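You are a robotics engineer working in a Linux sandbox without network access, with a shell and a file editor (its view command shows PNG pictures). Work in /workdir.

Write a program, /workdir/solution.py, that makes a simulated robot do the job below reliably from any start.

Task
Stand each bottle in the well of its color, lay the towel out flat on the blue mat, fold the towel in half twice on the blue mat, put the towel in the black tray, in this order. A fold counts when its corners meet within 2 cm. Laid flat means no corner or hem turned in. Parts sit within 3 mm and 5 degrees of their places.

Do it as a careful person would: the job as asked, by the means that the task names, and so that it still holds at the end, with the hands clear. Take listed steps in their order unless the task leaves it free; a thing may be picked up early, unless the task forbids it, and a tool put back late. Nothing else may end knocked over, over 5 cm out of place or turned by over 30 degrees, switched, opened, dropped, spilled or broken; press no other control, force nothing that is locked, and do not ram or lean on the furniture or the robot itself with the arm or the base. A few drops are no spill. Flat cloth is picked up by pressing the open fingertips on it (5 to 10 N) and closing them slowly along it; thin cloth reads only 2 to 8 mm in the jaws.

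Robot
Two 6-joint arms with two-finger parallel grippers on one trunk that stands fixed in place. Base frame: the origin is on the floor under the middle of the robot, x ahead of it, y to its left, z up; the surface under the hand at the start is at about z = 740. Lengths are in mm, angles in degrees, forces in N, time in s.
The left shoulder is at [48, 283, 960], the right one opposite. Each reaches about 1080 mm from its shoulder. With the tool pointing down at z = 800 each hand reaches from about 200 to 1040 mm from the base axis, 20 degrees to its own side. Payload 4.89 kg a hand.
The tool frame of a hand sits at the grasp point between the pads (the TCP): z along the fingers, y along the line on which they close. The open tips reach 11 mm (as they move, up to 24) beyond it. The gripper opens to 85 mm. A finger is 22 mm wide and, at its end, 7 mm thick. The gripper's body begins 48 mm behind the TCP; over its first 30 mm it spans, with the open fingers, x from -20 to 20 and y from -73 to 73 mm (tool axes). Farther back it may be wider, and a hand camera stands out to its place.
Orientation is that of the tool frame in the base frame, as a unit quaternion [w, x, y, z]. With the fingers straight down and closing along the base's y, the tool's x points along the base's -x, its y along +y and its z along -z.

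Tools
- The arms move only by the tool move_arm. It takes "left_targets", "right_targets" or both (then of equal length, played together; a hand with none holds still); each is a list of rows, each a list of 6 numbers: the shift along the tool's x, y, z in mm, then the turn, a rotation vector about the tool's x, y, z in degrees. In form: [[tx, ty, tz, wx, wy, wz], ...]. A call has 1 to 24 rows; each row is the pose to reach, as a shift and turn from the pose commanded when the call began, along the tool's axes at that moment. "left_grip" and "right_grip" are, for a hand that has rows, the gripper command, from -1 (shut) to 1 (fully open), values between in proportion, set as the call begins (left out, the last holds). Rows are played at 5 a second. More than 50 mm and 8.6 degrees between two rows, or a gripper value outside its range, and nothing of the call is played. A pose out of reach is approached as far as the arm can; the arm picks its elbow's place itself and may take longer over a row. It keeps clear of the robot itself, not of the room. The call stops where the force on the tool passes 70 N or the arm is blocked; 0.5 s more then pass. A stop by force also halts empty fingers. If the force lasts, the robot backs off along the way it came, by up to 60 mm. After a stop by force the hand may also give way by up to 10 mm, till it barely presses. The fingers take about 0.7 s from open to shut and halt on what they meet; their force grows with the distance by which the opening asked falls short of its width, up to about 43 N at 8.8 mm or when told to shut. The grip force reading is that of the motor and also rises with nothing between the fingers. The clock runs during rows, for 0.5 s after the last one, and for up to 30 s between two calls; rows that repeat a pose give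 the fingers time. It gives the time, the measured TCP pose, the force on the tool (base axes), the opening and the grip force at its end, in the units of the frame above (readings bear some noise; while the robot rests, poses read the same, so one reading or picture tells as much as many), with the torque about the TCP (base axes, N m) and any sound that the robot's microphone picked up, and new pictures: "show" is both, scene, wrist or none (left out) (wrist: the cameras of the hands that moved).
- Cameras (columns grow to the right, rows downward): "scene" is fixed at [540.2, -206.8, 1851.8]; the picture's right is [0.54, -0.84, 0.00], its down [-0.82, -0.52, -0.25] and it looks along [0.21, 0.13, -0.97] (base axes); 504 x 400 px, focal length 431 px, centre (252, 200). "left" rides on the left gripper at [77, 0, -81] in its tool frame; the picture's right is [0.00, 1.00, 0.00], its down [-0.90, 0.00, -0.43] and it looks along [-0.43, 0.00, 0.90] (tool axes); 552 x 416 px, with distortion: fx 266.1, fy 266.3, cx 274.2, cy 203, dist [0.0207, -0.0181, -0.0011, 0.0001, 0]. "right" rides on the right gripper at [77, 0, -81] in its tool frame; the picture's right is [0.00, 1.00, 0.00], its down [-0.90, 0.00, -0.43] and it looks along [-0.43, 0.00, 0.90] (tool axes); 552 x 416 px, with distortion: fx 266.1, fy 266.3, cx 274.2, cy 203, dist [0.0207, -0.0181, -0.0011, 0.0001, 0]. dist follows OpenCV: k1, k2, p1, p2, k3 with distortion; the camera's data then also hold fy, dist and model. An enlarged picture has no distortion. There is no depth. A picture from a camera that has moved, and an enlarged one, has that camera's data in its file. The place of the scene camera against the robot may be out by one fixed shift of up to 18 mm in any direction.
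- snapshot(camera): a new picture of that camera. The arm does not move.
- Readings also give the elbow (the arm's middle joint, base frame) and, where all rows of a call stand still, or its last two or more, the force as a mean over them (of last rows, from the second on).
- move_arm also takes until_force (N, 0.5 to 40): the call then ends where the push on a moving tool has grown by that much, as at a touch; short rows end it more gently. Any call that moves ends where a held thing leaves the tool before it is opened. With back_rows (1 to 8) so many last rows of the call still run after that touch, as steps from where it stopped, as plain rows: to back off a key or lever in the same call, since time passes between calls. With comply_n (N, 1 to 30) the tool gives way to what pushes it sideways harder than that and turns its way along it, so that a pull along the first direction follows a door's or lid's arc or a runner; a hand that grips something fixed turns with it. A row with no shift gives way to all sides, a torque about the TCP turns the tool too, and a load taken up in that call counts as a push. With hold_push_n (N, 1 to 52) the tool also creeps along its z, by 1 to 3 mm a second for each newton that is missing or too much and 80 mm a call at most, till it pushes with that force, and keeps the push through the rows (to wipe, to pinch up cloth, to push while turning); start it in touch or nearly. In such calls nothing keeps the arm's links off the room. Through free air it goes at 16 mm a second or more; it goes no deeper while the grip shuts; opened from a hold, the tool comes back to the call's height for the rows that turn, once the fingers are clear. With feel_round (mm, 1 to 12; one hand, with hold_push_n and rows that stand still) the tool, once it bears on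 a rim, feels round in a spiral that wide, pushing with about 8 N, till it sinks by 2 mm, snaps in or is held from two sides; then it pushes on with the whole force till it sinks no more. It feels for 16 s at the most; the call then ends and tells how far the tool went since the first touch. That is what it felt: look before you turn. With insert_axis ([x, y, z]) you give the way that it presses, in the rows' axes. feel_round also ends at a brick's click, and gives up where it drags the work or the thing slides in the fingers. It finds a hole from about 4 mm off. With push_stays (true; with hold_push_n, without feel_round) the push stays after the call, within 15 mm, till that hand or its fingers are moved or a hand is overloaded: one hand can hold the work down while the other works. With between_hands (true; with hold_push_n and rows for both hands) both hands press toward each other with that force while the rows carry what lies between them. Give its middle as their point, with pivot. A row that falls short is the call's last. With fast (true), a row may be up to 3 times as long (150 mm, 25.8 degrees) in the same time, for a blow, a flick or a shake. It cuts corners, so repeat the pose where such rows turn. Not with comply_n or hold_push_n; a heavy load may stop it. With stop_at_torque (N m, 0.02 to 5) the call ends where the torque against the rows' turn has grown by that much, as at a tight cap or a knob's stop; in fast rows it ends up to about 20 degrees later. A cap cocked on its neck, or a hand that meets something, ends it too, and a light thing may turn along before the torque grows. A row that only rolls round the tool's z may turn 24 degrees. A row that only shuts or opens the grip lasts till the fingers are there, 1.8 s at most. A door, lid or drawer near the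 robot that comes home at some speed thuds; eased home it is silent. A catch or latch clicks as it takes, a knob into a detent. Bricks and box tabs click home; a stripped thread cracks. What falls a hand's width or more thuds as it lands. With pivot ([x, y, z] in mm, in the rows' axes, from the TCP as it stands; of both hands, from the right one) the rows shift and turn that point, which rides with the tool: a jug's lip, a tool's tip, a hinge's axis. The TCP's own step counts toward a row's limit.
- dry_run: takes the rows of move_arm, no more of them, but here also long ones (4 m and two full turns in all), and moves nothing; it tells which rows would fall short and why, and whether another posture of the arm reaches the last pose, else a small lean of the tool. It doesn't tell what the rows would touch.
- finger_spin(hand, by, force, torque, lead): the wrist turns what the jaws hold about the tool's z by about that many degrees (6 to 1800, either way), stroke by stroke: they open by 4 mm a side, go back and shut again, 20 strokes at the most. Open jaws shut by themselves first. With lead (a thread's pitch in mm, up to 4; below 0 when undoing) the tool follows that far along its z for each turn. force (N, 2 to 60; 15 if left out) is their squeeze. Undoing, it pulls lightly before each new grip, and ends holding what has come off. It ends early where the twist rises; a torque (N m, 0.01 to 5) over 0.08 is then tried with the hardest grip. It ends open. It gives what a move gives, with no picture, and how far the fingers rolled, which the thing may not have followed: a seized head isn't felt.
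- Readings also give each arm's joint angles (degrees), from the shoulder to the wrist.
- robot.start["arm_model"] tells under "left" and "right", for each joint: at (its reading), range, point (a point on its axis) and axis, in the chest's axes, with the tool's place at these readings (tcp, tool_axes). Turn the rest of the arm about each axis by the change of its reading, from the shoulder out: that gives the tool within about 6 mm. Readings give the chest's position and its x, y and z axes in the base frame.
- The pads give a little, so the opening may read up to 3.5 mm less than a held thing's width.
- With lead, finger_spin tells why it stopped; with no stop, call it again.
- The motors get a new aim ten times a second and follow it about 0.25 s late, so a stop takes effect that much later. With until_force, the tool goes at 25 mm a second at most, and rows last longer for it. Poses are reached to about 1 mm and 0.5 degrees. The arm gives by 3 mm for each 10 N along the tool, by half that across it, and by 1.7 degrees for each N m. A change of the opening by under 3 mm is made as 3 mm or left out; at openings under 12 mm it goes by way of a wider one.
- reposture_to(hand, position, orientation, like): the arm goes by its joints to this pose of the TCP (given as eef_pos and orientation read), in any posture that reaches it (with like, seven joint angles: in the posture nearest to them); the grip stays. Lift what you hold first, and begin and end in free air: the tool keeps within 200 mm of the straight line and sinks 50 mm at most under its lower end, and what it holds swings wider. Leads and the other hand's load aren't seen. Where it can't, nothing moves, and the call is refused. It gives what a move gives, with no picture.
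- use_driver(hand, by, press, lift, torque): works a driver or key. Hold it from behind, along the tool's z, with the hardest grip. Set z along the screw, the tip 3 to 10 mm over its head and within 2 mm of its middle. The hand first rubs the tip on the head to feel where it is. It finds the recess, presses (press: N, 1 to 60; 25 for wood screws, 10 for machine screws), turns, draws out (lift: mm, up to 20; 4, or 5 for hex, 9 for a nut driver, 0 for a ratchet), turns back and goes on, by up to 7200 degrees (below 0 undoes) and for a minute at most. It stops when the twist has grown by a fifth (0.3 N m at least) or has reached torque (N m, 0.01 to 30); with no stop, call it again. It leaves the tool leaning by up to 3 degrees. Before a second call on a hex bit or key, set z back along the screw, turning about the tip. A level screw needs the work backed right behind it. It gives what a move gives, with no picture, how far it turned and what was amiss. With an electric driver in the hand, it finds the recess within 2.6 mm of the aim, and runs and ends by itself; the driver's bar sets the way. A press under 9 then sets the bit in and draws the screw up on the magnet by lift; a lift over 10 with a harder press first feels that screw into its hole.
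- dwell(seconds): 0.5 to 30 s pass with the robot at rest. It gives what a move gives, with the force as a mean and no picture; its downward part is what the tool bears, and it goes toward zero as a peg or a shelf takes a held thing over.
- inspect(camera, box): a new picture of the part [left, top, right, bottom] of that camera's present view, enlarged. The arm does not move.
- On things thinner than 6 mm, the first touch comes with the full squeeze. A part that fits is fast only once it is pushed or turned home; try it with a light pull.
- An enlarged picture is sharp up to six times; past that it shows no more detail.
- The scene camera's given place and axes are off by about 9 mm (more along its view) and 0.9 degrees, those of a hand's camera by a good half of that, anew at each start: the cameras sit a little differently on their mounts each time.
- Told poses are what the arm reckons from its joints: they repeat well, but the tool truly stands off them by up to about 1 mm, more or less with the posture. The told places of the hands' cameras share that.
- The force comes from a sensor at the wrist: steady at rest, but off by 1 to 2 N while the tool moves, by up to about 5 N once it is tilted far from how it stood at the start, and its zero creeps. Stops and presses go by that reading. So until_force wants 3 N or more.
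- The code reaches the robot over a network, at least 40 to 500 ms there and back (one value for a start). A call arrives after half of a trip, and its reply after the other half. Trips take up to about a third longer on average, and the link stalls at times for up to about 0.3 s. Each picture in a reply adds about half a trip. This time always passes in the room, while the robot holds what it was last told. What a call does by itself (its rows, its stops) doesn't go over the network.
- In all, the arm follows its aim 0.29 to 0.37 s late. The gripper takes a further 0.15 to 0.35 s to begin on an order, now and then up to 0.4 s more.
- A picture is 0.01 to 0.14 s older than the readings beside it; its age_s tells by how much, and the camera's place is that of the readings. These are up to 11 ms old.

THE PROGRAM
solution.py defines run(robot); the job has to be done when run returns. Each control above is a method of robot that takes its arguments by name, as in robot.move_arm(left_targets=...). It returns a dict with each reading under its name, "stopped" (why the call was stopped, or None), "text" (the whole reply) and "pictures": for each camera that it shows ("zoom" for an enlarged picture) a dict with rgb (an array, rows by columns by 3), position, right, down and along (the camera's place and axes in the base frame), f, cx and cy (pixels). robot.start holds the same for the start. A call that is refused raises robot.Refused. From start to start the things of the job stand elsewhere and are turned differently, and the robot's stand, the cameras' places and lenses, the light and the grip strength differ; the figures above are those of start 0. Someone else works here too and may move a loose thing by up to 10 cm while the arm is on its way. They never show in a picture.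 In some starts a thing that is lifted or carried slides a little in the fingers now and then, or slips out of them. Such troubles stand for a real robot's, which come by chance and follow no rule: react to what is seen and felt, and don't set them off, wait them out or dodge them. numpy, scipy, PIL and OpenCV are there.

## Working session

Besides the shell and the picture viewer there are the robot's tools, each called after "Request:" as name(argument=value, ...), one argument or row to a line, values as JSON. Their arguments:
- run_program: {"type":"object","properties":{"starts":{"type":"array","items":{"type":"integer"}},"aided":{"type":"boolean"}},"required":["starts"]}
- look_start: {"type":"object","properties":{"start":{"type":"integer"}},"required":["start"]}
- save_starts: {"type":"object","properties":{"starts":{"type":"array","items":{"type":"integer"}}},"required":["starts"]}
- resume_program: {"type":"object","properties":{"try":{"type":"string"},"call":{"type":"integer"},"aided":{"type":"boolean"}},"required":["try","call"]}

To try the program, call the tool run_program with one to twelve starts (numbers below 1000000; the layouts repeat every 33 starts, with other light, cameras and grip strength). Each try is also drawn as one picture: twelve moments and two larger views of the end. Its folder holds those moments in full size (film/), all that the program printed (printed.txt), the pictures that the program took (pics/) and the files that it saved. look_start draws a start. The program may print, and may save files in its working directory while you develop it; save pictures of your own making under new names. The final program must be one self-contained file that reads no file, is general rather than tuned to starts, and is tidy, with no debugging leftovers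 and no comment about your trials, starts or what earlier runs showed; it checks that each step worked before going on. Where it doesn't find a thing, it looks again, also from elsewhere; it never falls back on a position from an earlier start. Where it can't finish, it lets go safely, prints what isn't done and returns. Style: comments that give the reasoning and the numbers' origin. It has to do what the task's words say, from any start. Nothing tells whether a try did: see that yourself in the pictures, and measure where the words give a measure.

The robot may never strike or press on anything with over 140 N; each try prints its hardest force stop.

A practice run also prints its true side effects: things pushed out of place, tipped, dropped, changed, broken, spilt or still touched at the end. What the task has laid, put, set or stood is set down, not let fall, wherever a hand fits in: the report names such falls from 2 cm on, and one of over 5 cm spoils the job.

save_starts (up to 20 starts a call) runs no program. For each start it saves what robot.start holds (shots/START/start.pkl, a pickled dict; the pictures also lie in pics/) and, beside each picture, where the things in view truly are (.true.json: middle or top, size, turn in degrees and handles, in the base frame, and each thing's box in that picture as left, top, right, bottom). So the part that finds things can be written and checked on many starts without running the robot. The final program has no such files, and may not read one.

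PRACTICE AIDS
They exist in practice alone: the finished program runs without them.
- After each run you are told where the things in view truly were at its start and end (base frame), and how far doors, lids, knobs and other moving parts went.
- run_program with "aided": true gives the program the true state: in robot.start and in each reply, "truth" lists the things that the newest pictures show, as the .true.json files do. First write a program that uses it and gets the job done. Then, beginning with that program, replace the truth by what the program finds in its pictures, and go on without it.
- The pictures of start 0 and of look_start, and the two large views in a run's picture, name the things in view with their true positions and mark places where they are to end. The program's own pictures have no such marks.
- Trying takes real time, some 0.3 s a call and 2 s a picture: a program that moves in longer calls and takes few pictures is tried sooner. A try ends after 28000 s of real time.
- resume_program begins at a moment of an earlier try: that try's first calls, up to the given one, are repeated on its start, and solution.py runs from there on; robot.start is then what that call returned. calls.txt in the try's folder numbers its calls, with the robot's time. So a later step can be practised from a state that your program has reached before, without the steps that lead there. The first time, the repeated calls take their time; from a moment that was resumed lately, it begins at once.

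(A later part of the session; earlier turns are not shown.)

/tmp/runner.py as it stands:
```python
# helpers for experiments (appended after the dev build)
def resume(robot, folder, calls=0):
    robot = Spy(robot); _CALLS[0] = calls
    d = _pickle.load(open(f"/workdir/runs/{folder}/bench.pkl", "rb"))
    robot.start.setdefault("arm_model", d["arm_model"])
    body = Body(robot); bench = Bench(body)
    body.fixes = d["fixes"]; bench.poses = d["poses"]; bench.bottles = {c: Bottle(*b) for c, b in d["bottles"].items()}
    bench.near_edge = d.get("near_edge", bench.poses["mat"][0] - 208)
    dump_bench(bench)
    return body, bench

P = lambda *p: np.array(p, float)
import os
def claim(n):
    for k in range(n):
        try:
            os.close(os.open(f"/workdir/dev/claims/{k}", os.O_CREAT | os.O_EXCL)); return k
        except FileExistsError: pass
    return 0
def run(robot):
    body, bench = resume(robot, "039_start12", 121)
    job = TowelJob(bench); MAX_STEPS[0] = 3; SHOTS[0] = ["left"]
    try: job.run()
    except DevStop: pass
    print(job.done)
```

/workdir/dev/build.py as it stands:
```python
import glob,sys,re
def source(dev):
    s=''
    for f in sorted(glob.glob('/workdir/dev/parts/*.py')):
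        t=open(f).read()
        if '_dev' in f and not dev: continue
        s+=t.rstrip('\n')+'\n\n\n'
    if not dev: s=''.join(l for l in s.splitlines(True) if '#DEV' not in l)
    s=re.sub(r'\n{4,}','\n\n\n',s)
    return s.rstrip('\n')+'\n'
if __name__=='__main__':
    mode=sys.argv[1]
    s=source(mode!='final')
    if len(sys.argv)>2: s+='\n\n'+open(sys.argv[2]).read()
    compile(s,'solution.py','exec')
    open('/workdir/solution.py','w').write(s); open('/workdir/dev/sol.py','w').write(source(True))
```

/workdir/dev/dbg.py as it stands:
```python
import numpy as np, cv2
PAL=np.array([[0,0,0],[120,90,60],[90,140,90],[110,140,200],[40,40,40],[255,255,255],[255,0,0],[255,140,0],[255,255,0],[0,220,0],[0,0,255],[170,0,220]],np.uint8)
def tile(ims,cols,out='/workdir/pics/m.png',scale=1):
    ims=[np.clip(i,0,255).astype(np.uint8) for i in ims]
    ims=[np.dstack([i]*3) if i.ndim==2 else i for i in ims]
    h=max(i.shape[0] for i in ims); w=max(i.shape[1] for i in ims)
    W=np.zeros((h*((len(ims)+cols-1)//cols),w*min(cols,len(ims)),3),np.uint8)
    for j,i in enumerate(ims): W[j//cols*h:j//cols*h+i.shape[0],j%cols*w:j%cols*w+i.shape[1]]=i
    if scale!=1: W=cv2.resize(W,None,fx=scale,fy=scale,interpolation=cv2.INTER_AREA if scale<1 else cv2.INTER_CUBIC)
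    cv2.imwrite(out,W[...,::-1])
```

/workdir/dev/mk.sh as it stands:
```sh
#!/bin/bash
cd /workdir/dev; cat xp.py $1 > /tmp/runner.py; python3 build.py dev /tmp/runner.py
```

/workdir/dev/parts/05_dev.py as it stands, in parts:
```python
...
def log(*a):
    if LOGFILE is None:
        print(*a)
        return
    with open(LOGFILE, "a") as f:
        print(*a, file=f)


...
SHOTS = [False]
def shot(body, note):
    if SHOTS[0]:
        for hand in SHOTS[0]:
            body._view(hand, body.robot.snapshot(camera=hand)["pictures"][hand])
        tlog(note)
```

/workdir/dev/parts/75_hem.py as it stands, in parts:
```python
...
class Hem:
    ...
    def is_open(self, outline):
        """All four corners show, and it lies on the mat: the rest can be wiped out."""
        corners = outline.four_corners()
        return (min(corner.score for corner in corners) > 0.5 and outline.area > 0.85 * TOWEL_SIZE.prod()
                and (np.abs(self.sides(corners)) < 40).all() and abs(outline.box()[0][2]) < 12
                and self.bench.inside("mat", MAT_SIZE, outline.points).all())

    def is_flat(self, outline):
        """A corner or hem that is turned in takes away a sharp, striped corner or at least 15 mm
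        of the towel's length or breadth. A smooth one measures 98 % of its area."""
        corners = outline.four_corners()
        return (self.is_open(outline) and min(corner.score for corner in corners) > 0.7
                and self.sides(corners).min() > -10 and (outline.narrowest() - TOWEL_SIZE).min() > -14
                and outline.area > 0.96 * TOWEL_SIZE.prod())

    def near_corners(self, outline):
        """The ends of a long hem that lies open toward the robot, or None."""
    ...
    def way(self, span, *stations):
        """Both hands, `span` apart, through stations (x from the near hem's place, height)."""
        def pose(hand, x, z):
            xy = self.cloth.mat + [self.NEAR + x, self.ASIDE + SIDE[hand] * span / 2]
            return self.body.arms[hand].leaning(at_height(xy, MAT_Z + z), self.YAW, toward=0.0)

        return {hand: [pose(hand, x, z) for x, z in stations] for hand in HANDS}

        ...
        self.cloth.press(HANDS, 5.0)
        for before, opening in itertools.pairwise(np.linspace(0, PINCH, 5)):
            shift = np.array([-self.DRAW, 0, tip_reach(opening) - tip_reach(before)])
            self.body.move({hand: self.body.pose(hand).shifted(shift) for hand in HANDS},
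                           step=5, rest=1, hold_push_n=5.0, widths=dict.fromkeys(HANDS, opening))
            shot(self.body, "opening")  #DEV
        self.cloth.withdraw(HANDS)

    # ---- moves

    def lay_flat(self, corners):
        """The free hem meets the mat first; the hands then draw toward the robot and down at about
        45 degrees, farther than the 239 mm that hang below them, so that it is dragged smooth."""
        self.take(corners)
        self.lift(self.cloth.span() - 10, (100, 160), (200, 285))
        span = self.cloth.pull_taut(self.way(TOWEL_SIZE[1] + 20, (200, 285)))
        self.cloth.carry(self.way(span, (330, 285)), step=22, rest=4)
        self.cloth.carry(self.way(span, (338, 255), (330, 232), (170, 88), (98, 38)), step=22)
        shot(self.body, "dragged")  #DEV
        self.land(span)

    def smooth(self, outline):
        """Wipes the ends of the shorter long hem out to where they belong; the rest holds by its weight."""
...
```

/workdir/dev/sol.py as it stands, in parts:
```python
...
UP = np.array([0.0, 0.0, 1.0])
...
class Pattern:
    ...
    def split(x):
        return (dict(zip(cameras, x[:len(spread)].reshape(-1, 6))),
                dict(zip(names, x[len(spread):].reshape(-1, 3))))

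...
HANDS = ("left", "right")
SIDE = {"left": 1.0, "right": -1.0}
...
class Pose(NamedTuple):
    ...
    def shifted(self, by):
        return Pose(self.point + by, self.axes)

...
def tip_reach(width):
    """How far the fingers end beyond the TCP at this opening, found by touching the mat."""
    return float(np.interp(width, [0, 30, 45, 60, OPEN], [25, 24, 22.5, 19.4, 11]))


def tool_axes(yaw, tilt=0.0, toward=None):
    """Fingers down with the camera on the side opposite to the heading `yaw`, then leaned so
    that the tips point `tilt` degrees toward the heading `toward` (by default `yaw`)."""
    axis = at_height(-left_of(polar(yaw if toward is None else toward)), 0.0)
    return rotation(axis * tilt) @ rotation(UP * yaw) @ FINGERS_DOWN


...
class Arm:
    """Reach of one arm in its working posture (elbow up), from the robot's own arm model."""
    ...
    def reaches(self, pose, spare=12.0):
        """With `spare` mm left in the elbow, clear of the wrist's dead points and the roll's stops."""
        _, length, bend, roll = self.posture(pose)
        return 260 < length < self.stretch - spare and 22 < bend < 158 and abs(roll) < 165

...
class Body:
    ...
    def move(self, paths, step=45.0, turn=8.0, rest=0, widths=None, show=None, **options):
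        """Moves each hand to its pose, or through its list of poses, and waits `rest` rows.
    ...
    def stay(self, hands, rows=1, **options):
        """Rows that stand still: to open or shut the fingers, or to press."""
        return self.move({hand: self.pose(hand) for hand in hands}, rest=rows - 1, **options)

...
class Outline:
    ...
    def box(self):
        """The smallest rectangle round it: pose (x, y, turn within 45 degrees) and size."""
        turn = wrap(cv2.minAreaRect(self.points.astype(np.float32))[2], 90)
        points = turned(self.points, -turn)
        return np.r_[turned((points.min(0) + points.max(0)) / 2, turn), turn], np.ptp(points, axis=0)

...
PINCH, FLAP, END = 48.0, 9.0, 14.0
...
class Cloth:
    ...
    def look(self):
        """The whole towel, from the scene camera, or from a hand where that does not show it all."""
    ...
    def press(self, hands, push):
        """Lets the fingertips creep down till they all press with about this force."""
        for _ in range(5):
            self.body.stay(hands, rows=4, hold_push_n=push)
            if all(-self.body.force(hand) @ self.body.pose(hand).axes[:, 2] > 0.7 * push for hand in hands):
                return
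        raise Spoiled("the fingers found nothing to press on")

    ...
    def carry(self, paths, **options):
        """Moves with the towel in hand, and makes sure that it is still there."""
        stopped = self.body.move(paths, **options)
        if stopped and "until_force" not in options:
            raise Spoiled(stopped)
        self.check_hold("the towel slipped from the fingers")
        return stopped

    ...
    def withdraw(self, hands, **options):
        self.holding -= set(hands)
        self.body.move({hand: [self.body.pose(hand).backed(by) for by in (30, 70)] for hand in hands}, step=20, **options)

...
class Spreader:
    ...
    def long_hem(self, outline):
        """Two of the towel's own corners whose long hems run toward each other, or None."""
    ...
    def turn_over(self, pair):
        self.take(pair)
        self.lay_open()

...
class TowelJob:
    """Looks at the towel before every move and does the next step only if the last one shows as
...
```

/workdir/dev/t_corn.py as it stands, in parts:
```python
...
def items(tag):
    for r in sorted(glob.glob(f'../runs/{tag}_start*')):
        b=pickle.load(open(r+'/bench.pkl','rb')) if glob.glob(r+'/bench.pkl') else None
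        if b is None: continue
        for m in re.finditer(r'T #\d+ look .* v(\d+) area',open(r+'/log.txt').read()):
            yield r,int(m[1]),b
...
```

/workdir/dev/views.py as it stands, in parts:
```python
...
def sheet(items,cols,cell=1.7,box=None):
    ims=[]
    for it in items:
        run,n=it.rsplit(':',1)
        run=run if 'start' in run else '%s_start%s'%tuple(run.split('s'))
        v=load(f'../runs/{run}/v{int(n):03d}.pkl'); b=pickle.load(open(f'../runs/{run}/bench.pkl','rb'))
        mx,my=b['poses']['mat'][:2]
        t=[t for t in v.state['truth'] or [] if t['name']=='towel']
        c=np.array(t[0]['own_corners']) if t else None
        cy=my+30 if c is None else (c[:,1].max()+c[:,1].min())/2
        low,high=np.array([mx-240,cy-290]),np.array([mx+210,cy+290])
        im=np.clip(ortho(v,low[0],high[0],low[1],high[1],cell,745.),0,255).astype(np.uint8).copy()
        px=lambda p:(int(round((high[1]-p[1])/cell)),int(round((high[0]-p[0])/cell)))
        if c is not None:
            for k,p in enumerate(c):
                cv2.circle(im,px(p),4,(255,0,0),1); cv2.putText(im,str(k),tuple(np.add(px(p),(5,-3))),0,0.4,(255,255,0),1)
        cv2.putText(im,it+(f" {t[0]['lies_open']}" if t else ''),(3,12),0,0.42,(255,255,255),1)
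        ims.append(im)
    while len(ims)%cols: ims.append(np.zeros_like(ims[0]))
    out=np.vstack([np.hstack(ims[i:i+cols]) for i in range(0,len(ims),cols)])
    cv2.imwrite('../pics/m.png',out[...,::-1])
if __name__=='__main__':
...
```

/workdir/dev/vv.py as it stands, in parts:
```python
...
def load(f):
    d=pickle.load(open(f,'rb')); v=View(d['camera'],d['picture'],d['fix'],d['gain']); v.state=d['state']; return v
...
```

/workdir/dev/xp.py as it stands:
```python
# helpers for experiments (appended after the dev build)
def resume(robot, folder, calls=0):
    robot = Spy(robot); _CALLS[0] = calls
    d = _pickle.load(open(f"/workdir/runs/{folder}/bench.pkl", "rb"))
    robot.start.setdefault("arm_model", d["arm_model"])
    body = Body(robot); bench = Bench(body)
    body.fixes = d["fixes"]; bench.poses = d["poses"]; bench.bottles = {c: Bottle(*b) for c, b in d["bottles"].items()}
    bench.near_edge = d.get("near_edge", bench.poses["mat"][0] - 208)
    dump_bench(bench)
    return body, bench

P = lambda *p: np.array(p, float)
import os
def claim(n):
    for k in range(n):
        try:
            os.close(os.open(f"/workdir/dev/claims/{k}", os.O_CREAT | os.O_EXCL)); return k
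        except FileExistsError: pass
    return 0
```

```bash
cd /workdir/dev; cat > lgc.py <<'EOF'
# compact log: lgc.py run [from to]
import sys,re
L=open(f'../runs/{sys.argv[1]}/log.txt').read().split('\n')
lo,hi=(int(sys.argv[2]),int(sys.argv[3])) if len(sys.argv)>3 else (0,9999)
n=0
for l in L:
    m=re.match(r'(?:  \[|T )#(\d+)',l)
    if m: n=int(m[1])
    if not lo<=n<=hi or l.startswith('  view'): continue
    if l.startswith('  [#'):
        if len(sys.argv)<=3: continue
        l=re.sub(r' [\d.]+s/\d+\]| e\[.*?\]| T\[.*?\] lev\S+|\'(left|right)_grip\': [-\d.]+,? ?','',l); l=re.sub(r'\s+',' ',l)
    l=re.sub(r' area .*','',l)
    print(l[:200])
EOF
cat > raw.py <<'EOF'
# raw.py run cols scale n n n ... [box=l,t,r,b]: the program's own pictures
import sys,pickle,numpy as np,cv2
a=[x for x in sys.argv[4:] if '=' not in x]; box=[x for x in sys.argv[4:] if '=' in x]
ims=[]
for n in a:
    run,n=n.split(':') if ':' in n else (sys.argv[1],n)
    run=run if 'start' in run else '%s_start%s'%tuple(run.split('s'))
    im=pickle.load(open(f'../runs/{run}/v{int(n):03d}.pkl','rb'))['picture']['rgb'][...,:3]
    if box: l,t,r,b=map(int,box[0][4:].split(',')); im=im[t:b,l:r]
    s=float(sys.argv[3]); im=cv2.resize(np.ascontiguousarray(im),None,fx=s,fy=s,interpolation=cv2.INTER_CUBIC)
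    if ims: im=cv2.resize(im,ims[0].shape[1::-1])
    cv2.putText(im,f'{run[:3]}s{run[9:]}:{n}',(3,12),0,0.42,(255,255,0),1); ims.append(im)
c=int(sys.argv[2])
while len(ims)%c: ims.append(np.zeros_like(ims[0]))
cv2.imwrite('../pics/m.png',np.vstack([np.hstack(ims[i:i+c]) for i in range(0,len(ims),c)])[...,::-1])
EOF
python3 lgc.py 040_start12; python3 lgc.py 040_start12 130 146 | grep -v "^T"; grep -n "view" ../runs/040_start12/log.txt | tr '\n' ' '
```

```text
T #123 look [[688, -212, 743], [915, -191, 743], [945, 152, 756], [669, 177, 743]] 0.85 777.0 d01 228 d23 277 d03 389 d12 345 max 446 v2
== step 0 TowelJob.flatten #123
near look left [666.8 176.6] 1.0 -> (array([668. , 177.8]), 93, 1.0)
near look right [ 686.4 -212.7] 1.0 -> (array([ 687.8, -211. ]), 84, 1.0)
span 365.8711316111981 stopped in row 7 (left hand): the force on the tool changed by as much as was asked; the commanded pose now lies on the row's line, as far along as the tool got
T #135 dragged [[748, -201, 765], [986, -203, 747], [985, 187, 752], [740, 188, 763]] 0.85 798.0 d01 239 d23 245 d03 389 d12 390 max 462
T #137 landed [[734, -200, 745], [959, -205, 746], [966, 187, 752], [733, 190, 743]] 0.79 776.0 d01 225 d23 233 d03 390 d12 392 max 455
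T #140 opening [[718, -200, 743], [948, -208, 748], [965, 183, 752], [733, 189, 743]] 0.81 775.0 d01 230 d23 232 d03 389 d12 391 max 456
T #142 opening [[698, -201, 743], [935, -211, 747], [954, 183, 749], [727, 188, 743]] 0.83 768.0 d01 237 d23 227 d03 390 d12 394 max 462
T #144 opening [[674, -201, 743], [923, -211, 747], [942, 183, 748], [716, 187, 743]] 0.84 769.0 d01 249 d23 226 d03 390 d12 394 max 468
T #146 opening [[649, -200, 743], [910, -211, 747], [929, 183, 749], [704, 187, 743]] 0.86 768.0 d01 261 d23 225 d03 391 d12 394 max 474
did ['lay']
T #150 look [[650, -198, 744], [910, -211, 746], [928, 182, 750], [704, 187, 743]] 0.86 770.0 d01 260 d23 224 d03 389 d12 393 max 471 v12
== step 0 TowelJob.flatten #150
near look left [929.7 184.1] 1.0 -> (array([928.9, 183. ]), 100, 1.0)
near look right [ 909.9 -209.9] 1.0 -> (array([ 909.4, -208.5]), 99, 1.0)
span 367.6311842231759 stopped in row 7 (right hand): the force on the tool changed by as much as was asked; the commanded pose now lies on the row's line, as far along as the tool got
expected 368.0
did ['turn']
T #166 look [[676, -200, 744], [916, -194, 743], [922, 193, 743], [676, 195, 743]] 0.88 776.0 d01 240 d23 246 d03 395 d12 387 max 464 v16
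== step 0 TowelJob.flatten #166
near look left [674.3 195.2] 1.0 -> (array([675.5, 196. ]), 93, 1.0)
near look right [ 675.5 -200. ] 1.0 -> (array([ 676.5, -199. ]), 89, 1.0)
span 367.08973319099084 stopped in row 5 (right hand): the force on the tool changed by as much as was asked; the commanded pose now lies on the row's line, as far along as the tool got
T #178 dragged [[741, -199, 767], [982, -199, 743], [964, 189, 743], [739, 193, 765]] 0.82 798.0 d01 242 d23 226 d03 392 d12 388 max 462
T #180 landed [[734, -199, 747], [962, -200, 743], [961, 193, 743], [734, 192, 743]] 0.8 767.0 d01 228 d23 227 d03 391 d12 393 max 453
T #183 opening [[718, -200, 743], [949, -199, 743], [950, 193, 743], [715, 190, 743]] 0.78 769.0 d01 231 d23 235 d03 390 d12 392 max 456
T #185 opening [[696, -200, 743], [937, -199, 743], [936, 194, 743], [694, 191, 743]] 0.8 770.0 d01 241 d23 242 d03 391 d12 393 max 461
T #187 opening [[673, -199, 743], [925, -199, 743], [924, 194, 743], [676, 190, 743]] 0.81 770.0 d01 252 d23 248 d03 389 d12 393 max 466
T #189 opening [[651, -199, 743], [913, -199, 743], [912, 194, 743], [651, 190, 743]] 0.84 770.0 d01 262 d23 261 d03 389 d12 393 max 472
did ['lay']
T #193 look [[651, -196, 744], [912, -199, 743], [910, 194, 743], [652, 188, 743]] 0.84 775.0 d01 261 d23 258 d03 384 d12 393 max 468 v26
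== step 0 TowelJob.flatten #193

 [#130 L[699.8 161.7 767.6] F[-0.8 -1.5 8. ] w3.2 R[ 718.6 -189.3 767.6] F[-2. -1. 8.7] w2.8 {'hold_push_n': 8.0, } 
 [#131 L[ 851.8 165.7 1046.3] F[-0.7 0.5 0. ] w2.8 R[ 850.7 -172.9 1047.3] F[-0.5 -0.3 -0.3] w2.8 
 [#132 L[ 851.7 184.1 1049.2] F[-0.3 -0.4 0.6] w2.8 R[ 851.7 -189.7 1050.4] F[-0.1 0.3 0.1] w2.8 {'until_force': 3.5} ["stopped in row 7 (left hand): the force on the tool changed by as much as was as
span 365.8711316111981 stopped in row 7 (left hand): the force on the tool changed by as much as was asked; the commanded pose now lies on the row's line, as far along as the tool got
 [#133 L[ 971.7 179.8 1048.5] F[-1. 0.9 -0.4] w2.8 R[ 971.5 -186.7 1048.2] F[ 0. -0.7 0. ] w2.8 
 [#134 L[749.3 179.2 805.2] F[0. 0.3 0.8] w2.8 R[ 750.2 -186. 804.7] F[ 0.4 -0.6 0.7] w2.8 
 [#136 L[752.6 179.8 775. ] F[-3. 0.9 10.1] w4.4 R[ 751.5 -185.8 770.8] F[ 0.3 -1. 1.5] w2.8 
 [#138 L[751.5 179.9 776.8] F[-4.5 0.8 6.4] w3.7 R[ 751.7 -185.8 769.6] F[ 0.5 -0.9 4.3] w2.8 {'hold_push_n': 5.0} 
 [#139 L[734.5 179.6 770. ] F[0.3 1. 2.6] w12.0 R[ 735.4 -186.2 768.5] F[4.2 0.7 4.4] w12.4 {'hold_push_n': 5.0, } 
 [#141 L[717.3 179.6 767.5] F[2.4 1.5 4.6] w24.4 R[ 717.5 -185.7 767.4] F[4. 0.6 4.5] w24.8 {'hold_push_n': 5.0, } 
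 [#143 L[699.3 179.7 766.2] F[3.3 1.3 4.9] w37.3 R[ 699.5 -185.8 766.4] F[ 4.1 -1.8 4.3] w36.3 {'hold_push_n': 5.0, } 
 [#145 L[681.1 179.4 764.6] F[2.9 0.4 4.4] w48.8 R[ 681.1 -185.6 764.4] F[ 3.6 -0.4 4.2] w48.8 {'hold_push_n': 5.0, } 
1:  view 1 scene 2:  view 2 scene 6:  view 3 left 8:  view 4 right 21:  view 5 left 24:  view 6 left 28:  view 7 left 31:  view 8 left 34:  view 9 left 37:  view 10 left 42:  view 11 scene 43:  view 12 scene 47:  view 13 left 49:  view 14 right 67:  view 15 scene 68:  view 16 scene 72:  view 17 left 74:  view 18 right 87:  view 19 left 90:  view 20 left 94:  view 21 left 97:  view 22 left 100:  view 23 left 103:  view 24 left 108:  view 25 scene 109:  view 26 scene 
```

```bash
cd /workdir/dev; python3 raw.py 040s12 4 0.95 3 5 6 7 8 9 10 12 17 19 20 21 22 23 24 26 box=100,60,460,300
```

```text
(no output)
```

View /workdir/pics/m.png

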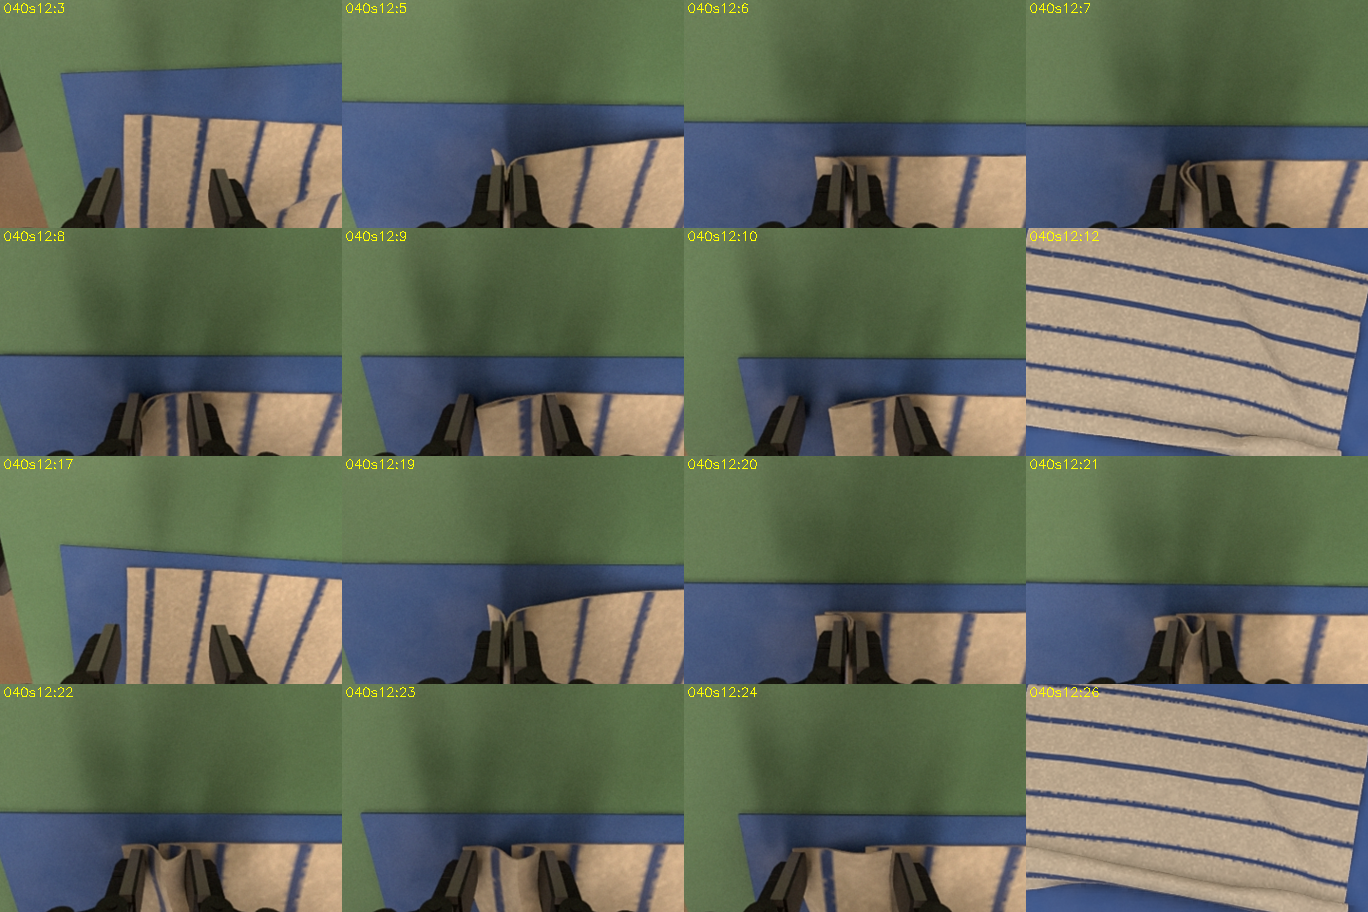

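```bash
cd /workdir/dev; python3 - <<'EOF'
p='parts/75_hem.py'; s=open(p).read()
a=s.index('    SLOPE = '); b=s.index('    # ---- moves')
s=s[:a]+'''    OUT, IN, SLIDE = -25.0, 15.0, 8.0
    STROKE = ((14.0, 10.0), (30.0, 30.0), (30.0, 75.0))

    def on_outer_finger(self, span, x, z, lean, width=0.0):
        """Both hands with their tips leaned away from the robot, and their lowest edges at x and z."""
        axes = tool_axes(self.YAW, lean, 0.0)
        centre = (width / 2 + 7) * np.array([np.cos(np.radians(lean)), 0, abs(axes[2, 1])]) - tip_reach(width) * axes[:, 2]
        return {hand: Pose(path[0].tip + centre, axes) for hand, path in self.way(span, (x, z)).items()}

    def land(self, span):
        """The flap sticks 15 mm out of the fingers, and a straight descent would tuck it under. So
        they come down pointing toward the robot, which lays it outward. Then they lean the other
        way: the outer finger alone presses, and draws the flap back till the pleat is out."""
        x = 66.0
        steps = [self.on_outer_finger(span, *step) for step in (
            (x, 22, self.OUT), (x + self.SLIDE, 4, self.OUT), (x + self.SLIDE, 3, 0), (x + self.SLIDE, 3, self.IN))]
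        self.cloth.carry({hand: [step[hand] for step in steps] for hand in HANDS}, step=8, rest=1)
        shot(self.body, "landed")  #DEV
        self.cloth.press(HANDS, 5.0)
        before = steps[-1]
        for opening, drawn in self.STROKE:
            now = self.on_outer_finger(span, x + self.SLIDE - drawn, 3, self.IN, opening)
            self.body.move({hand: self.body.pose(hand).shifted(now[hand].point - before[hand].point) for hand in HANDS},
                           step=5, rest=1, hold_push_n=5.0, widths=dict.fromkeys(HANDS, opening))
            before = now
            shot(self.body, "opening")  #DEV
        self.cloth.withdraw(HANDS)

'''+s[b:]
s=s.replace('''        shot(self.body, "dragged")  #DEV
''','')
open(p,'w').write(s)
EOF
cat > r1.py <<'EOF'
def run(robot):
    body, bench = resume(robot, "039_start12", 119)
    job = TowelJob(bench); SHOTS[0] = ["left"]
    for out, slide in ((-25, 8), (-35, 0), (0, 12)):
        job.hem.OUT, job.hem.SLIDE = out, slide
        o = job.cloth.look(); c = job.hem.near_corners(o)
        log("VARIANT", out, slide, bool(c))
        if not c: break
        job.hem.lay_flat(c)
    job.cloth.look()
EOF
./mk.sh r1.py
```

```text
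(no output)
```

Request:
resume_program(
  try="039_start12",
  call=119,
  aided=true,
)

```text
start 12: the program ran to its end; ended at 357 s after 28 calls; force stops 0; side effects: none; picture: runs/041_start12/film.png
truly, at the start (base frame, mm): color wheel caddy middle [693.0, -364.0, 758.0], turned 13.0 degrees; white squeeze bottle middle [786.0, 2.0, 798.0], turned 166.0 degrees; red squeeze bottle middle [925.0, 39.0, 798.0], turned 22.0 degrees; orange squeeze bottle middle [830.0, -162.0, 798.0], turned 179.0 degrees; yellow squeeze bottle middle [913.0, -148.0, 798.0], turned 59.0 degrees; green squeeze bottle middle [679.0, 35.0, 798.0], turned 78.0 degrees; blue squeeze bottle middle [773.0, -81.0, 798.0], turned 124.0 degrees; purple squeeze bottle middle [910.0, -52.0, 798.0], turned -178.0 degrees; towel middle [826.0, 359.0, 760.0], its own corners [[809.0, 337.0, 753.0], [912.0, 256.0, 758.0], [873.0, 362.0, 758.0], [728.0, 466.0, 741.0]], 27% lying open; blue mat top [815.0, -15.0, 742.0], turned -90.0 degrees; linen tray top [925.0, -398.0, 744.0], turned -96.0 degrees; black tray middle [925.0, -398.0, 752.0], turned -96.0 degrees
truly, at the end (base frame, mm): color wheel caddy middle [693.0, -364.0, 758.0], turned 13.0 degrees; white squeeze bottle middle [693.0, -365.0, 804.0], turned 166.0 degrees; red squeeze bottle middle [709.0, -312.0, 804.0], turned 92.0 degrees; orange squeeze bottle middle [747.0, -351.0, 804.0], turned -161.0 degrees; yellow squeeze bottle middle [731.0, -405.0, 804.0], turned 59.0 degrees; green squeeze bottle middle [678.0, -416.0, 804.0], turned 62.0 degrees; blue squeeze bottle middle [640.0, -377.0, 804.0], turned 134.0 degrees; purple squeeze bottle middle [656.0, -324.0, 804.0], turned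 147.0 degrees; towel middle [788.0, -7.0, 745.0], its own corners [[660.0, -194.0, 743.0], [924.0, -205.0, 744.0], [929.0, 187.0, 751.0], [669.0, 171.0, 743.0]], 88% lying open; blue mat top [815.0, -15.0, 742.0], turned -90.0 degrees; linen tray top [925.0, -398.0, 744.0], turned -96.0 degrees
```

```bash
cd /workdir/dev; python3 lgc.py 041_start12 | cut -c1-150 | grep -v "^near"; python3 lgc.py 041_start12 133 146 | grep "^ \["; grep "view" ../runs/041_start12/log.txt | tr -d '\n' | sed 's/  view//g'
```

```text
T #121 look [[688, -212, 743], [915, -191, 743], [945, 152, 756], [669, 177, 743]] 0.85 777.0 d01 228 d23 277 d03 389 d12 345 max 446 v2
VARIANT -25 8 True
span 365.78965518354414 stopped in row 7 (right hand): the force on the tool changed by as much as was asked; the commanded pose now lies on the row's
T #134 landed [[716, -200, 743], [965, -205, 744], [966, 187, 752], [715, 190, 743]] 0.85 774.0 d01 249 d23 251 d03 390 d12 392 max 467
T #137 opening [[715, -200, 743], [965, -205, 744], [966, 187, 752], [712, 190, 743]] 0.85 774.0 d01 250 d23 254 d03 390 d12 392 max 469
T #139 opening [[704, -200, 743], [965, -205, 744], [966, 187, 752], [707, 190, 742]] 0.86 774.0 d01 261 d23 259 d03 390 d12 392 max 472
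T #141 opening [[671, -200, 742], [932, -205, 744], [934, 186, 752], [676, 174, 743]] 0.87 770.0 d01 261 d23 258 d03 374 d12 391 max 467
T #145 look [[660, -194, 743], [924, -205, 744], [929, 187, 751], [669, 171, 743]] 0.88 774.0 d01 264 d23 261 d03 365 d12 392 max 466 v10
VARIANT -35 0 False
T #147 look [[660, -194, 743], [924, -205, 744], [929, 187, 751], [669, 171, 743]] 0.88 774.0 d01 264 d23 261 d03 365 d12 392 max 466 v12

 [#133 L[726.8 180. 771.4] F[-0.2 0.6 0.1] w2.8 R[ 726. -186.3 771.3] F[ 0.7 -1.1 0.3] w2.8 
 [#135 L[727.5 180. 768.2] F[-1.7 1. 3.9] w2.8 R[ 726.9 -185.9 769. ] F[-1.2 -1.2 3.8] w2.8 {'hold_push_n': 5.0} 
 [#136 L[725.5 179.6 768.6] F[0.3 1.1 2.4] w14.0 R[ 724.5 -186.3 768.8] F[ 1.9 -0.6 3.2] w13.6 {'hold_push_n': 5.0, } 
 [#138 L[714.4 180. 764.9] F[0.8 1.7 2.5] w31.5 R[ 713.2 -186.6 765.5] F[ 1.7 -1.1 3.5] w31.3 {'hold_push_n': 5.0, } 
 [#140 L[674. 180. 762.1] F[6.8 1.1 8.9] w32.0 R[ 673.1 -186.8 762.2] F[ 7.4 -0.8 9.1] w32.0 {'hold_push_n': 5.0, } 
 [#142 L[658. 180.1 804.1] F[-0.8 0.9 -0.4] w29.2 R[ 657.7 -186.5 804.2] F[ 0.3 -0.6 -0.2] w29.2 ['stopped in row 4 (left hand): the held thing left the tool; the commanded pose is now the measured on
 [#143 L[469.7 519.2 999.5] F[0.1 0.3 0.5] w29.2 R[ 469.7 -520. 1000.7] F[0. 0.2 0.4] w29.2 
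 1 scene 2 scene 3 left 4 right 5 left 6 left 7 left 8 left 9 scene 10 scene 11 scene 12 scene
```

```bash
cd /workdir/dev; python3 raw.py 041s12 3 1.2 5 6 7 8 10 box=100,60,460,300; cp ../pics/m.png ../pics/m1.png; python3 views.py 1 041s12:10; python3 - <<'EOF'
import cv2
a=cv2.imread('../pics/m1.png'); b=cv2.imread('../pics/m.png'); h,w=b.shape[:2]; a[-h:,-w:]=b; cv2.imwrite('../pics/m.png',a)
EOF
```

```text
(no output)
```

View /workdir/pics/m.png

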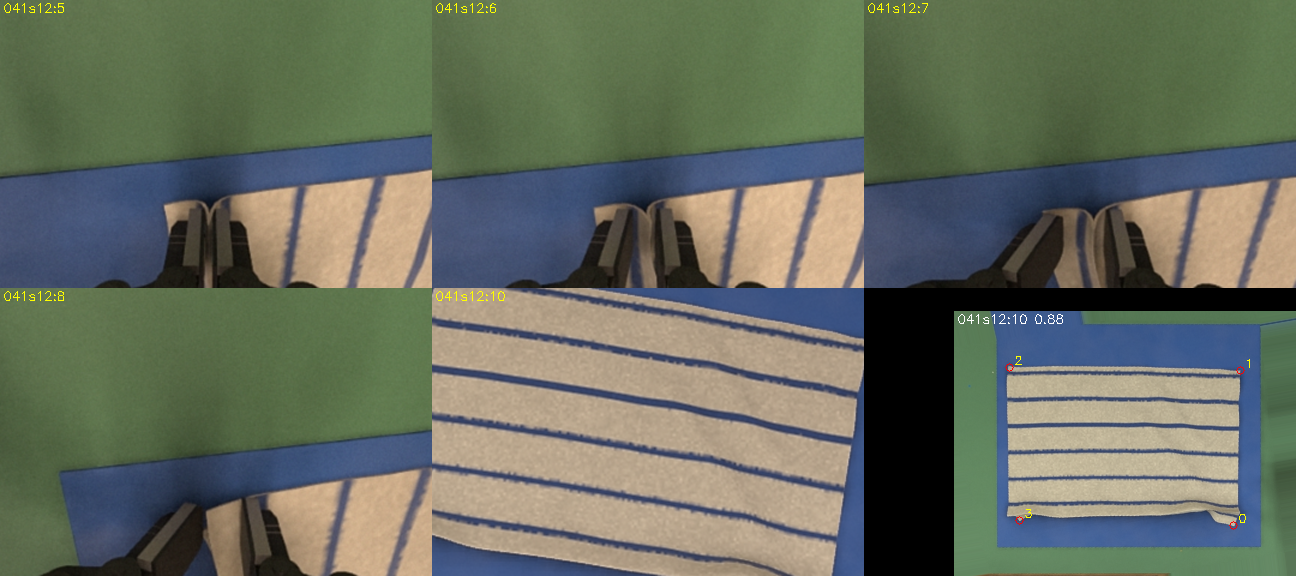

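```bash
cd /workdir/dev; python3 - <<'EOF'
p='parts/75_hem.py'; s=open(p).read()
a=s.index('    OUT, IN, SLIDE'); b=s.index('    # ---- moves')
s=s[:a]+'''    OUT, SLIDE, MODE = -25.0, 8.0, 1

    def leaned(self, span, x, z, lean):
        """Both hands with their tips leaned away from the robot, the lower edges at height z."""
        axes = tool_axes(self.YAW, lean, 0.0)
        return {hand: Pose(path[0].tip + 8 * abs(axes[2, 1]) * UP - tip_reach(0) * axes[:, 2], axes)
                for hand, path in self.way(span, (x, z)).items()}

    def land(self, span):
        """The flap sticks 15 mm out of the fingers, and a straight descent would tuck it under. So
        they come down pointing toward the robot, which lays it outward."""
        x = 72.0
        steps = [(x, 22, self.OUT), (x + self.SLIDE, 4, self.OUT)] + [(x + self.SLIDE, 3, 0)] * (self.MODE == 1)
        steps = [self.leaned(span, *step) for step in steps]
        self.cloth.carry({hand: [step[hand] for step in steps] for hand in HANDS}, step=8, rest=1)
        shot(self.body, "landed")  #DEV
        if self.MODE == 1:
            self.cloth.press(HANDS, 5.0)
            for before, opening in itertools.pairwise(np.linspace(0, PINCH + 4, 5)):
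                shift = np.array([(before - opening) / 2, 0, tip_reach(opening) - tip_reach(before)])
                self.body.move({hand: self.body.pose(hand).shifted(shift) for hand in HANDS},
                               rest=1, hold_push_n=5.0, widths=dict.fromkeys(HANDS, opening))
        else:
            self.body.stay(HANDS, rows=2, widths=dict.fromkeys(HANDS, 14.0))
        shot(self.body, "opened")  #DEV
        self.cloth.withdraw(HANDS)

'''+s[b:]
open(p,'w').write(s)
EOF
cat > r1.py <<'EOF'
def run(robot):
    body, bench = resume(robot, "039_start12", 119)
    job = TowelJob(bench); SHOTS[0] = ["left"]
    o = job.cloth.look()
    for mode, out, slide in ((1, -25, 8), (2, -25, 8), (1, -30, 4), (2, -35, 4)):
        job.hem.MODE, job.hem.OUT, job.hem.SLIDE = mode, out, slide
        c = job.hem.near_corners(o)
        if not c:
            job.spreader.turn_over(job.spreader.long_hem(o)); o = job.cloth.look(); c = job.hem.near_corners(o)
        log("VARIANT", mode, out, slide, bool(c))
        if not c: break
        job.hem.lay_flat(c)
        o = job.cloth.look()
        log("flat", job.hem.is_flat(o), job.hem.is_open(o))
        job.hem.smooth(o)
        o = job.cloth.look()
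        log("flat", job.hem.is_flat(o), job.hem.is_open(o))
EOF
./mk.sh r1.py
```

```text
(no output)
```

Request:
resume_program(
  try="039_start12",
  call=119,
  aided=true,
)

```text
start 12: the program ran to its end; ended at 610 s after 134 calls; force stops 0; side effects: none; picture: runs/042_start12/film.png
truly, at the start (base frame, mm): color wheel caddy middle [693.0, -364.0, 758.0], turned 13.0 degrees; white squeeze bottle middle [786.0, 2.0, 798.0], turned 166.0 degrees; red squeeze bottle middle [925.0, 39.0, 798.0], turned 22.0 degrees; orange squeeze bottle middle [830.0, -162.0, 798.0], turned 179.0 degrees; yellow squeeze bottle middle [913.0, -148.0, 798.0], turned 59.0 degrees; green squeeze bottle middle [679.0, 35.0, 798.0], turned 78.0 degrees; blue squeeze bottle middle [773.0, -81.0, 798.0], turned 124.0 degrees; purple squeeze bottle middle [910.0, -52.0, 798.0], turned -178.0 degrees; towel middle [826.0, 359.0, 760.0], its own corners [[809.0, 337.0, 753.0], [912.0, 256.0, 758.0], [873.0, 362.0, 758.0], [728.0, 466.0, 741.0]], 27% lying open; blue mat top [815.0, -15.0, 742.0], turned -90.0 degrees; linen tray top [925.0, -398.0, 744.0], turned -96.0 degrees; black tray middle [925.0, -398.0, 752.0], turned -96.0 degrees
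truly, at the end (base frame, mm): color wheel caddy middle [693.0, -364.0, 758.0], turned 13.0 degrees; white squeeze bottle middle [693.0, -365.0, 804.0], turned 166.0 degrees; red squeeze bottle middle [709.0, -312.0, 804.0], turned 92.0 degrees; orange squeeze bottle middle [747.0, -351.0, 804.0], turned -161.0 degrees; yellow squeeze bottle middle [731.0, -405.0, 804.0], turned 59.0 degrees; green squeeze bottle middle [678.0, -416.0, 804.0], turned 62.0 degrees; blue squeeze bottle middle [640.0, -377.0, 804.0], turned 134.0 degrees; purple squeeze bottle middle [656.0, -324.0, 804.0], turned 147.0 degrees; towel middle [815.0, 2.0, 745.0], its own corners [[662.0, -170.0, 744.0], [913.0, -195.0, 743.0], [928.0, 196.0, 743.0], [667.0, 192.0, 744.0]], 87% lying open; blue mat top [815.0, -15.0, 742.0], turned -90.0 degrees; linen tray top [925.0, -398.0, 744.0], turned -96.0 degrees
```

```bash
cd /workdir/dev; python3 lgc.py 042_start12 | cut -c1-150 | grep -v "^near\|^span"; grep "view" ../runs/042_start12/log.txt | tr -d '\n' | sed 's/  view//g'
```

```text
T #121 look [[688, -212, 743], [915, -191, 743], [945, 152, 756], [669, 177, 743]] 0.85 777.0 d01 228 d23 277 d03 389 d12 345 max 446 v2
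VARIANT 1 -25 8 True
T #134 landed [[715, -196, 743], [964, -202, 744], [965, 192, 749], [713, 193, 743]] 0.85 772.0 d01 249 d23 252 d03 389 d12 394 max 468
T #140 opened [[671, -196, 743], [964, -202, 744], [965, 192, 749], [675, 191, 743]] 0.96 760.0 d01 293 d23 290 d03 387 d12 394 max 488
T #144 look [[672, -194, 745], [964, -202, 744], [965, 192, 749], [676, 189, 745]] 0.96 761.0 d01 292 d23 289 d03 383 d12 394 max 486 v8
flat False True
wipe {'left': array([-4.7, 10.9]), 'right': array([-5. , -7.1])}
T #152 look [[672, -194, 745], [964, -202, 744], [965, 192, 749], [675, 190, 745]] 0.96 761.0 d01 292 d23 290 d03 384 d12 394 max 487 v10
flat False True
VARIANT 2 -25 8 True
T #165 landed [[715, -199, 747], [964, -200, 743], [966, 196, 747], [714, 192, 743]] 0.86 775.0 d01 249 d23 252 d03 391 d12 396 max 468
T #167 opened [[711, -197, 750], [964, -200, 743], [966, 196, 747], [708, 190, 743]] 0.87 773.0 d01 253 d23 258 d03 387 d12 396 max 468
T #171 look [[707, -193, 744], [964, -200, 743], [966, 196, 747], [705, 189, 745]] 0.88 775.0 d01 257 d23 261 d03 382 d12 396 max 467 v16
flat False False
wipe {'left': array([-35.7,  13.2]), 'right': array([-52. ,   4.2])}
T #179 look [[659, -181, 743], [919, -200, 743], [946, 196, 747], [678, 189, 745]] 0.85 769.0 d01 261 d23 268 d03 370 d12 397 max 474 v18
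flat False False
expected 368.0
T #195 look [[675, -202, 743], [912, -196, 743], [912, 195, 743], [675, 193, 743]] 0.88 761.0 d01 237 d23 237 d03 395 d12 391 max 462 v22
VARIANT 1 -30 4 True
T #208 landed [[711, -196, 743], [964, -197, 743], [964, 196, 743], [709, 192, 743]] 0.85 770.0 d01 253 d23 255 d03 388 d12 393 max 467
T #214 opened [[669, -195, 743], [964, -197, 743], [964, 196, 743], [671, 192, 743]] 0.96 760.0 d01 295 d23 293 d03 387 d12 393 max 490
T #218 look [[671, -193, 743], [964, -197, 743], [964, 196, 743], [672, 189, 744]] 0.96 761.0 d01 293 d23 292 d03 382 d12 393 max 487 v28
flat False True
wipe {'left': array([-4.4, 11.8]), 'right': array([-1. , -7.1])}
T #226 look [[672, -193, 743], [964, -197, 743], [964, 196, 743], [671, 191, 745]] 0.96 762.0 d01 292 d23 293 d03 384 d12 393 max 486 v30
flat False True
VARIANT 2 -35 4 True
T #239 landed [[714, -201, 748], [926, -195, 743], [930, 196, 743], [710, 192, 744]] 0.8 770.0 d01 212 d23 220 d03 393 d12 391 max 452
T #241 opened [[702, -195, 743], [926, -195, 743], [930, 196, 743], [702, 187, 743]] 0.81 768.0 d01 224 d23 228 d03 382 d12 391 max 453
T #245 look [[700, -195, 745], [926, -195, 743], [930, 196, 743], [702, 188, 743]] 0.81 771.0 d01 226 d23 228 d03 383 d12 391 max 454 v36
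flat False False
wipe {'left': array([-52.3,  14.6]), 'right': array([-53.2,   0.6])}
T #253 look [[662, -170, 744], [913, -195, 743], [928, 196, 743], [667, 192, 744]] 0.87 760.0 d01 252 d23 261 d03 362 d12 391 max 459 v38
flat False False

 1 scene 2 scene 3 left 4 right 5 left 6 left 7 scene 8 scene 9 scene 10 scene 11 left 12 right 13 left 14 left 15 scene 16 scene 17 scene 18 scene 19 left 20 right 21 scene 22 scene 23 left 24 right 25 left 26 left 27 scene 28 scene 29 scene 30 scene 31 left 32 right 33 left 34 left 35 scene 36 scene 37 scene 38 scene
```

```bash
cd /workdir/dev; python3 views.py 4 042s12:8 042s12:10 042s12:16 042s12:18 042s12:28 042s12:30 042s12:36 042s12:38;  cp ../pics/m.png ../pics/m1.png; python3 raw.py 042s12 4 0.95 5 6 25 26 box=100,60,460,300; python3 - <<'EOF'
import cv2,numpy as np
a=cv2.imread('../pics/m1.png'); b=cv2.imread('../pics/m.png'); cv2.imwrite('../pics/m.png',np.vstack([a,cv2.resize(b,(a.shape[1],b.shape[0]))]))
EOF
python3 lgc.py 042_start12 144 152 | grep "^ \["; grep "v8 area\|v28 area" ../runs/042_start12/log.txt | sed 's/.* v/v/'
```

```text
 [#145 L[689.8 170.9 839.4] F[-0.1 0.5 0.6] w0.0 R[ 688.8 -177.8 837.9] F[0.3 0. 0.9] w0.0 {} 
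 [#146 L[689.9 171.6 770.4] F[-0.6 0.5 0.6] w0.0 R[ 687.4 -176.7 770.5] F[ 0.1 -0.9 0.5] w0.0 
 [#147 L[690. 171.5 767.6] F[-0.3 0.4 2.9] w0.0 R[ 687.4 -176.5 767.5] F[-0.1 -0.4 3.9] w0.0 {'hold_push_n': 4.0} 
 [#148 L[685.5 181.2 767.4] F[ 1. -2.6 4.4] w0.0 R[ 682.4 -183.6 767.5] F[1.4 2.1 3.4] w0.0 {'hold_push_n': 4.0} 
 [#149 L[685.2 182.7 780.8] F[-0.4 0.5 -0.1] w0.0 R[ 682.2 -183.5 780.7] F[ 0.4 0.2 -0.6] w0.0 
 [#150 L[ 471.3 520.3 1000.9] F[-0.3 0.6 0.5] w0.0 R[ 468.3 -518.7 1000.5] F[ 0.4 0. -0.2] w0.0 
v8 area 0.925 open 1.00 [820.7  -1.9  -0.4] [296.1 398.4] [265.6 393.3] [(963, -201, 0.8), (966, 194, 1.0), (673, 189, 1.0), (670, -194, 1.0)]
v28 area 0.926 open 1.00 [819.5  -0.    0. ] [300. 399.] [265.4 391.3] [(964, -196, 1.0), (964, 198, 1.0), (670, 189, 1.0), (667, -193, 1.0)]
```

View /workdir/pics/m.png

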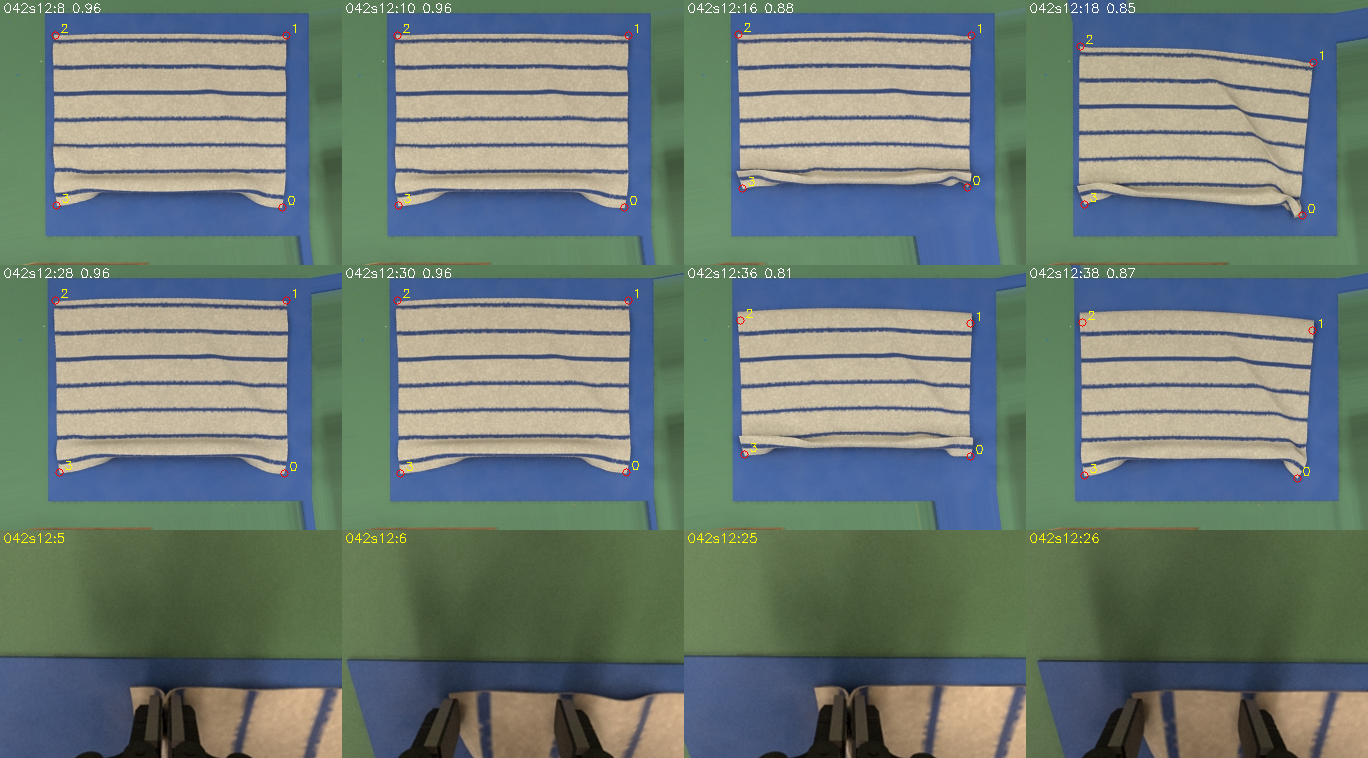

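```bash
cd /workdir/dev; python3 - <<'EOF'
from vv import *
st=pickle.load(open('../shots/0/start.pkl','rb'))
for h in HANDS:
    a=Arm(h,st)
    for my in(-115,-15,85):
        y=my+12+SIDE[h]*184
        out=[]
        for z,lean in((743,0),(813,0),(765,25),(765,-25)):
            ax=tool_axes(-90,lean,0.0)
            out.append(max(x for x in range(600,1200,2) if a.reaches(Pose(np.array([x,y,z])-25*ax[:,2],ax))))
        print(h,my,out)
for n in range(20):
    t=json.load(open(glob.glob(f'../shots/{n}/pics/*scene*.true.json')[0]))
    t=t if isinstance(t,list) else t.get('things',t)
    print(n,[x['top'][:2] for x in t if x['name']=='blue mat'],end='; ')
EOF
```

```text
left -115 [908, 900, 1012, 782]
left -15 [940, 932, 1046, 814]
left 85 [962, 954, 1066, 836]
right -115 [962, 954, 1068, 836]
right -15 [942, 934, 1046, 816]
right 85 [910, 902, 1014, 784]
0 [[815.0, -15.0]]; 1 [[815.0, -15.0]]; 2 [[815.0, -15.0]]; 3 [[815.0, -15.0]]; 4 [[815.0, -15.0]]; 5 [[815.0, -15.0]]; 6 [[815.0, -15.0]]; 7 [[815.0, 35.0]]; 8 [[815.0, 35.0]]; 9 [[815.0, -15.0]]; 10 [[815.0, -15.0]]; 11 [[815.0, -15.0]]; 12 [[815.0, -15.0]]; 13 [[815.0, -15.0]]; 14 [[815.0, -65.0]]; 15 [[815.0, -115.0]]; 16 [[865.0, -115.0]]; 17 [[815.0, -15.0]]; 18 [[815.0, 85.0]]; 19 [[815.0, 85.0]]; 
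```

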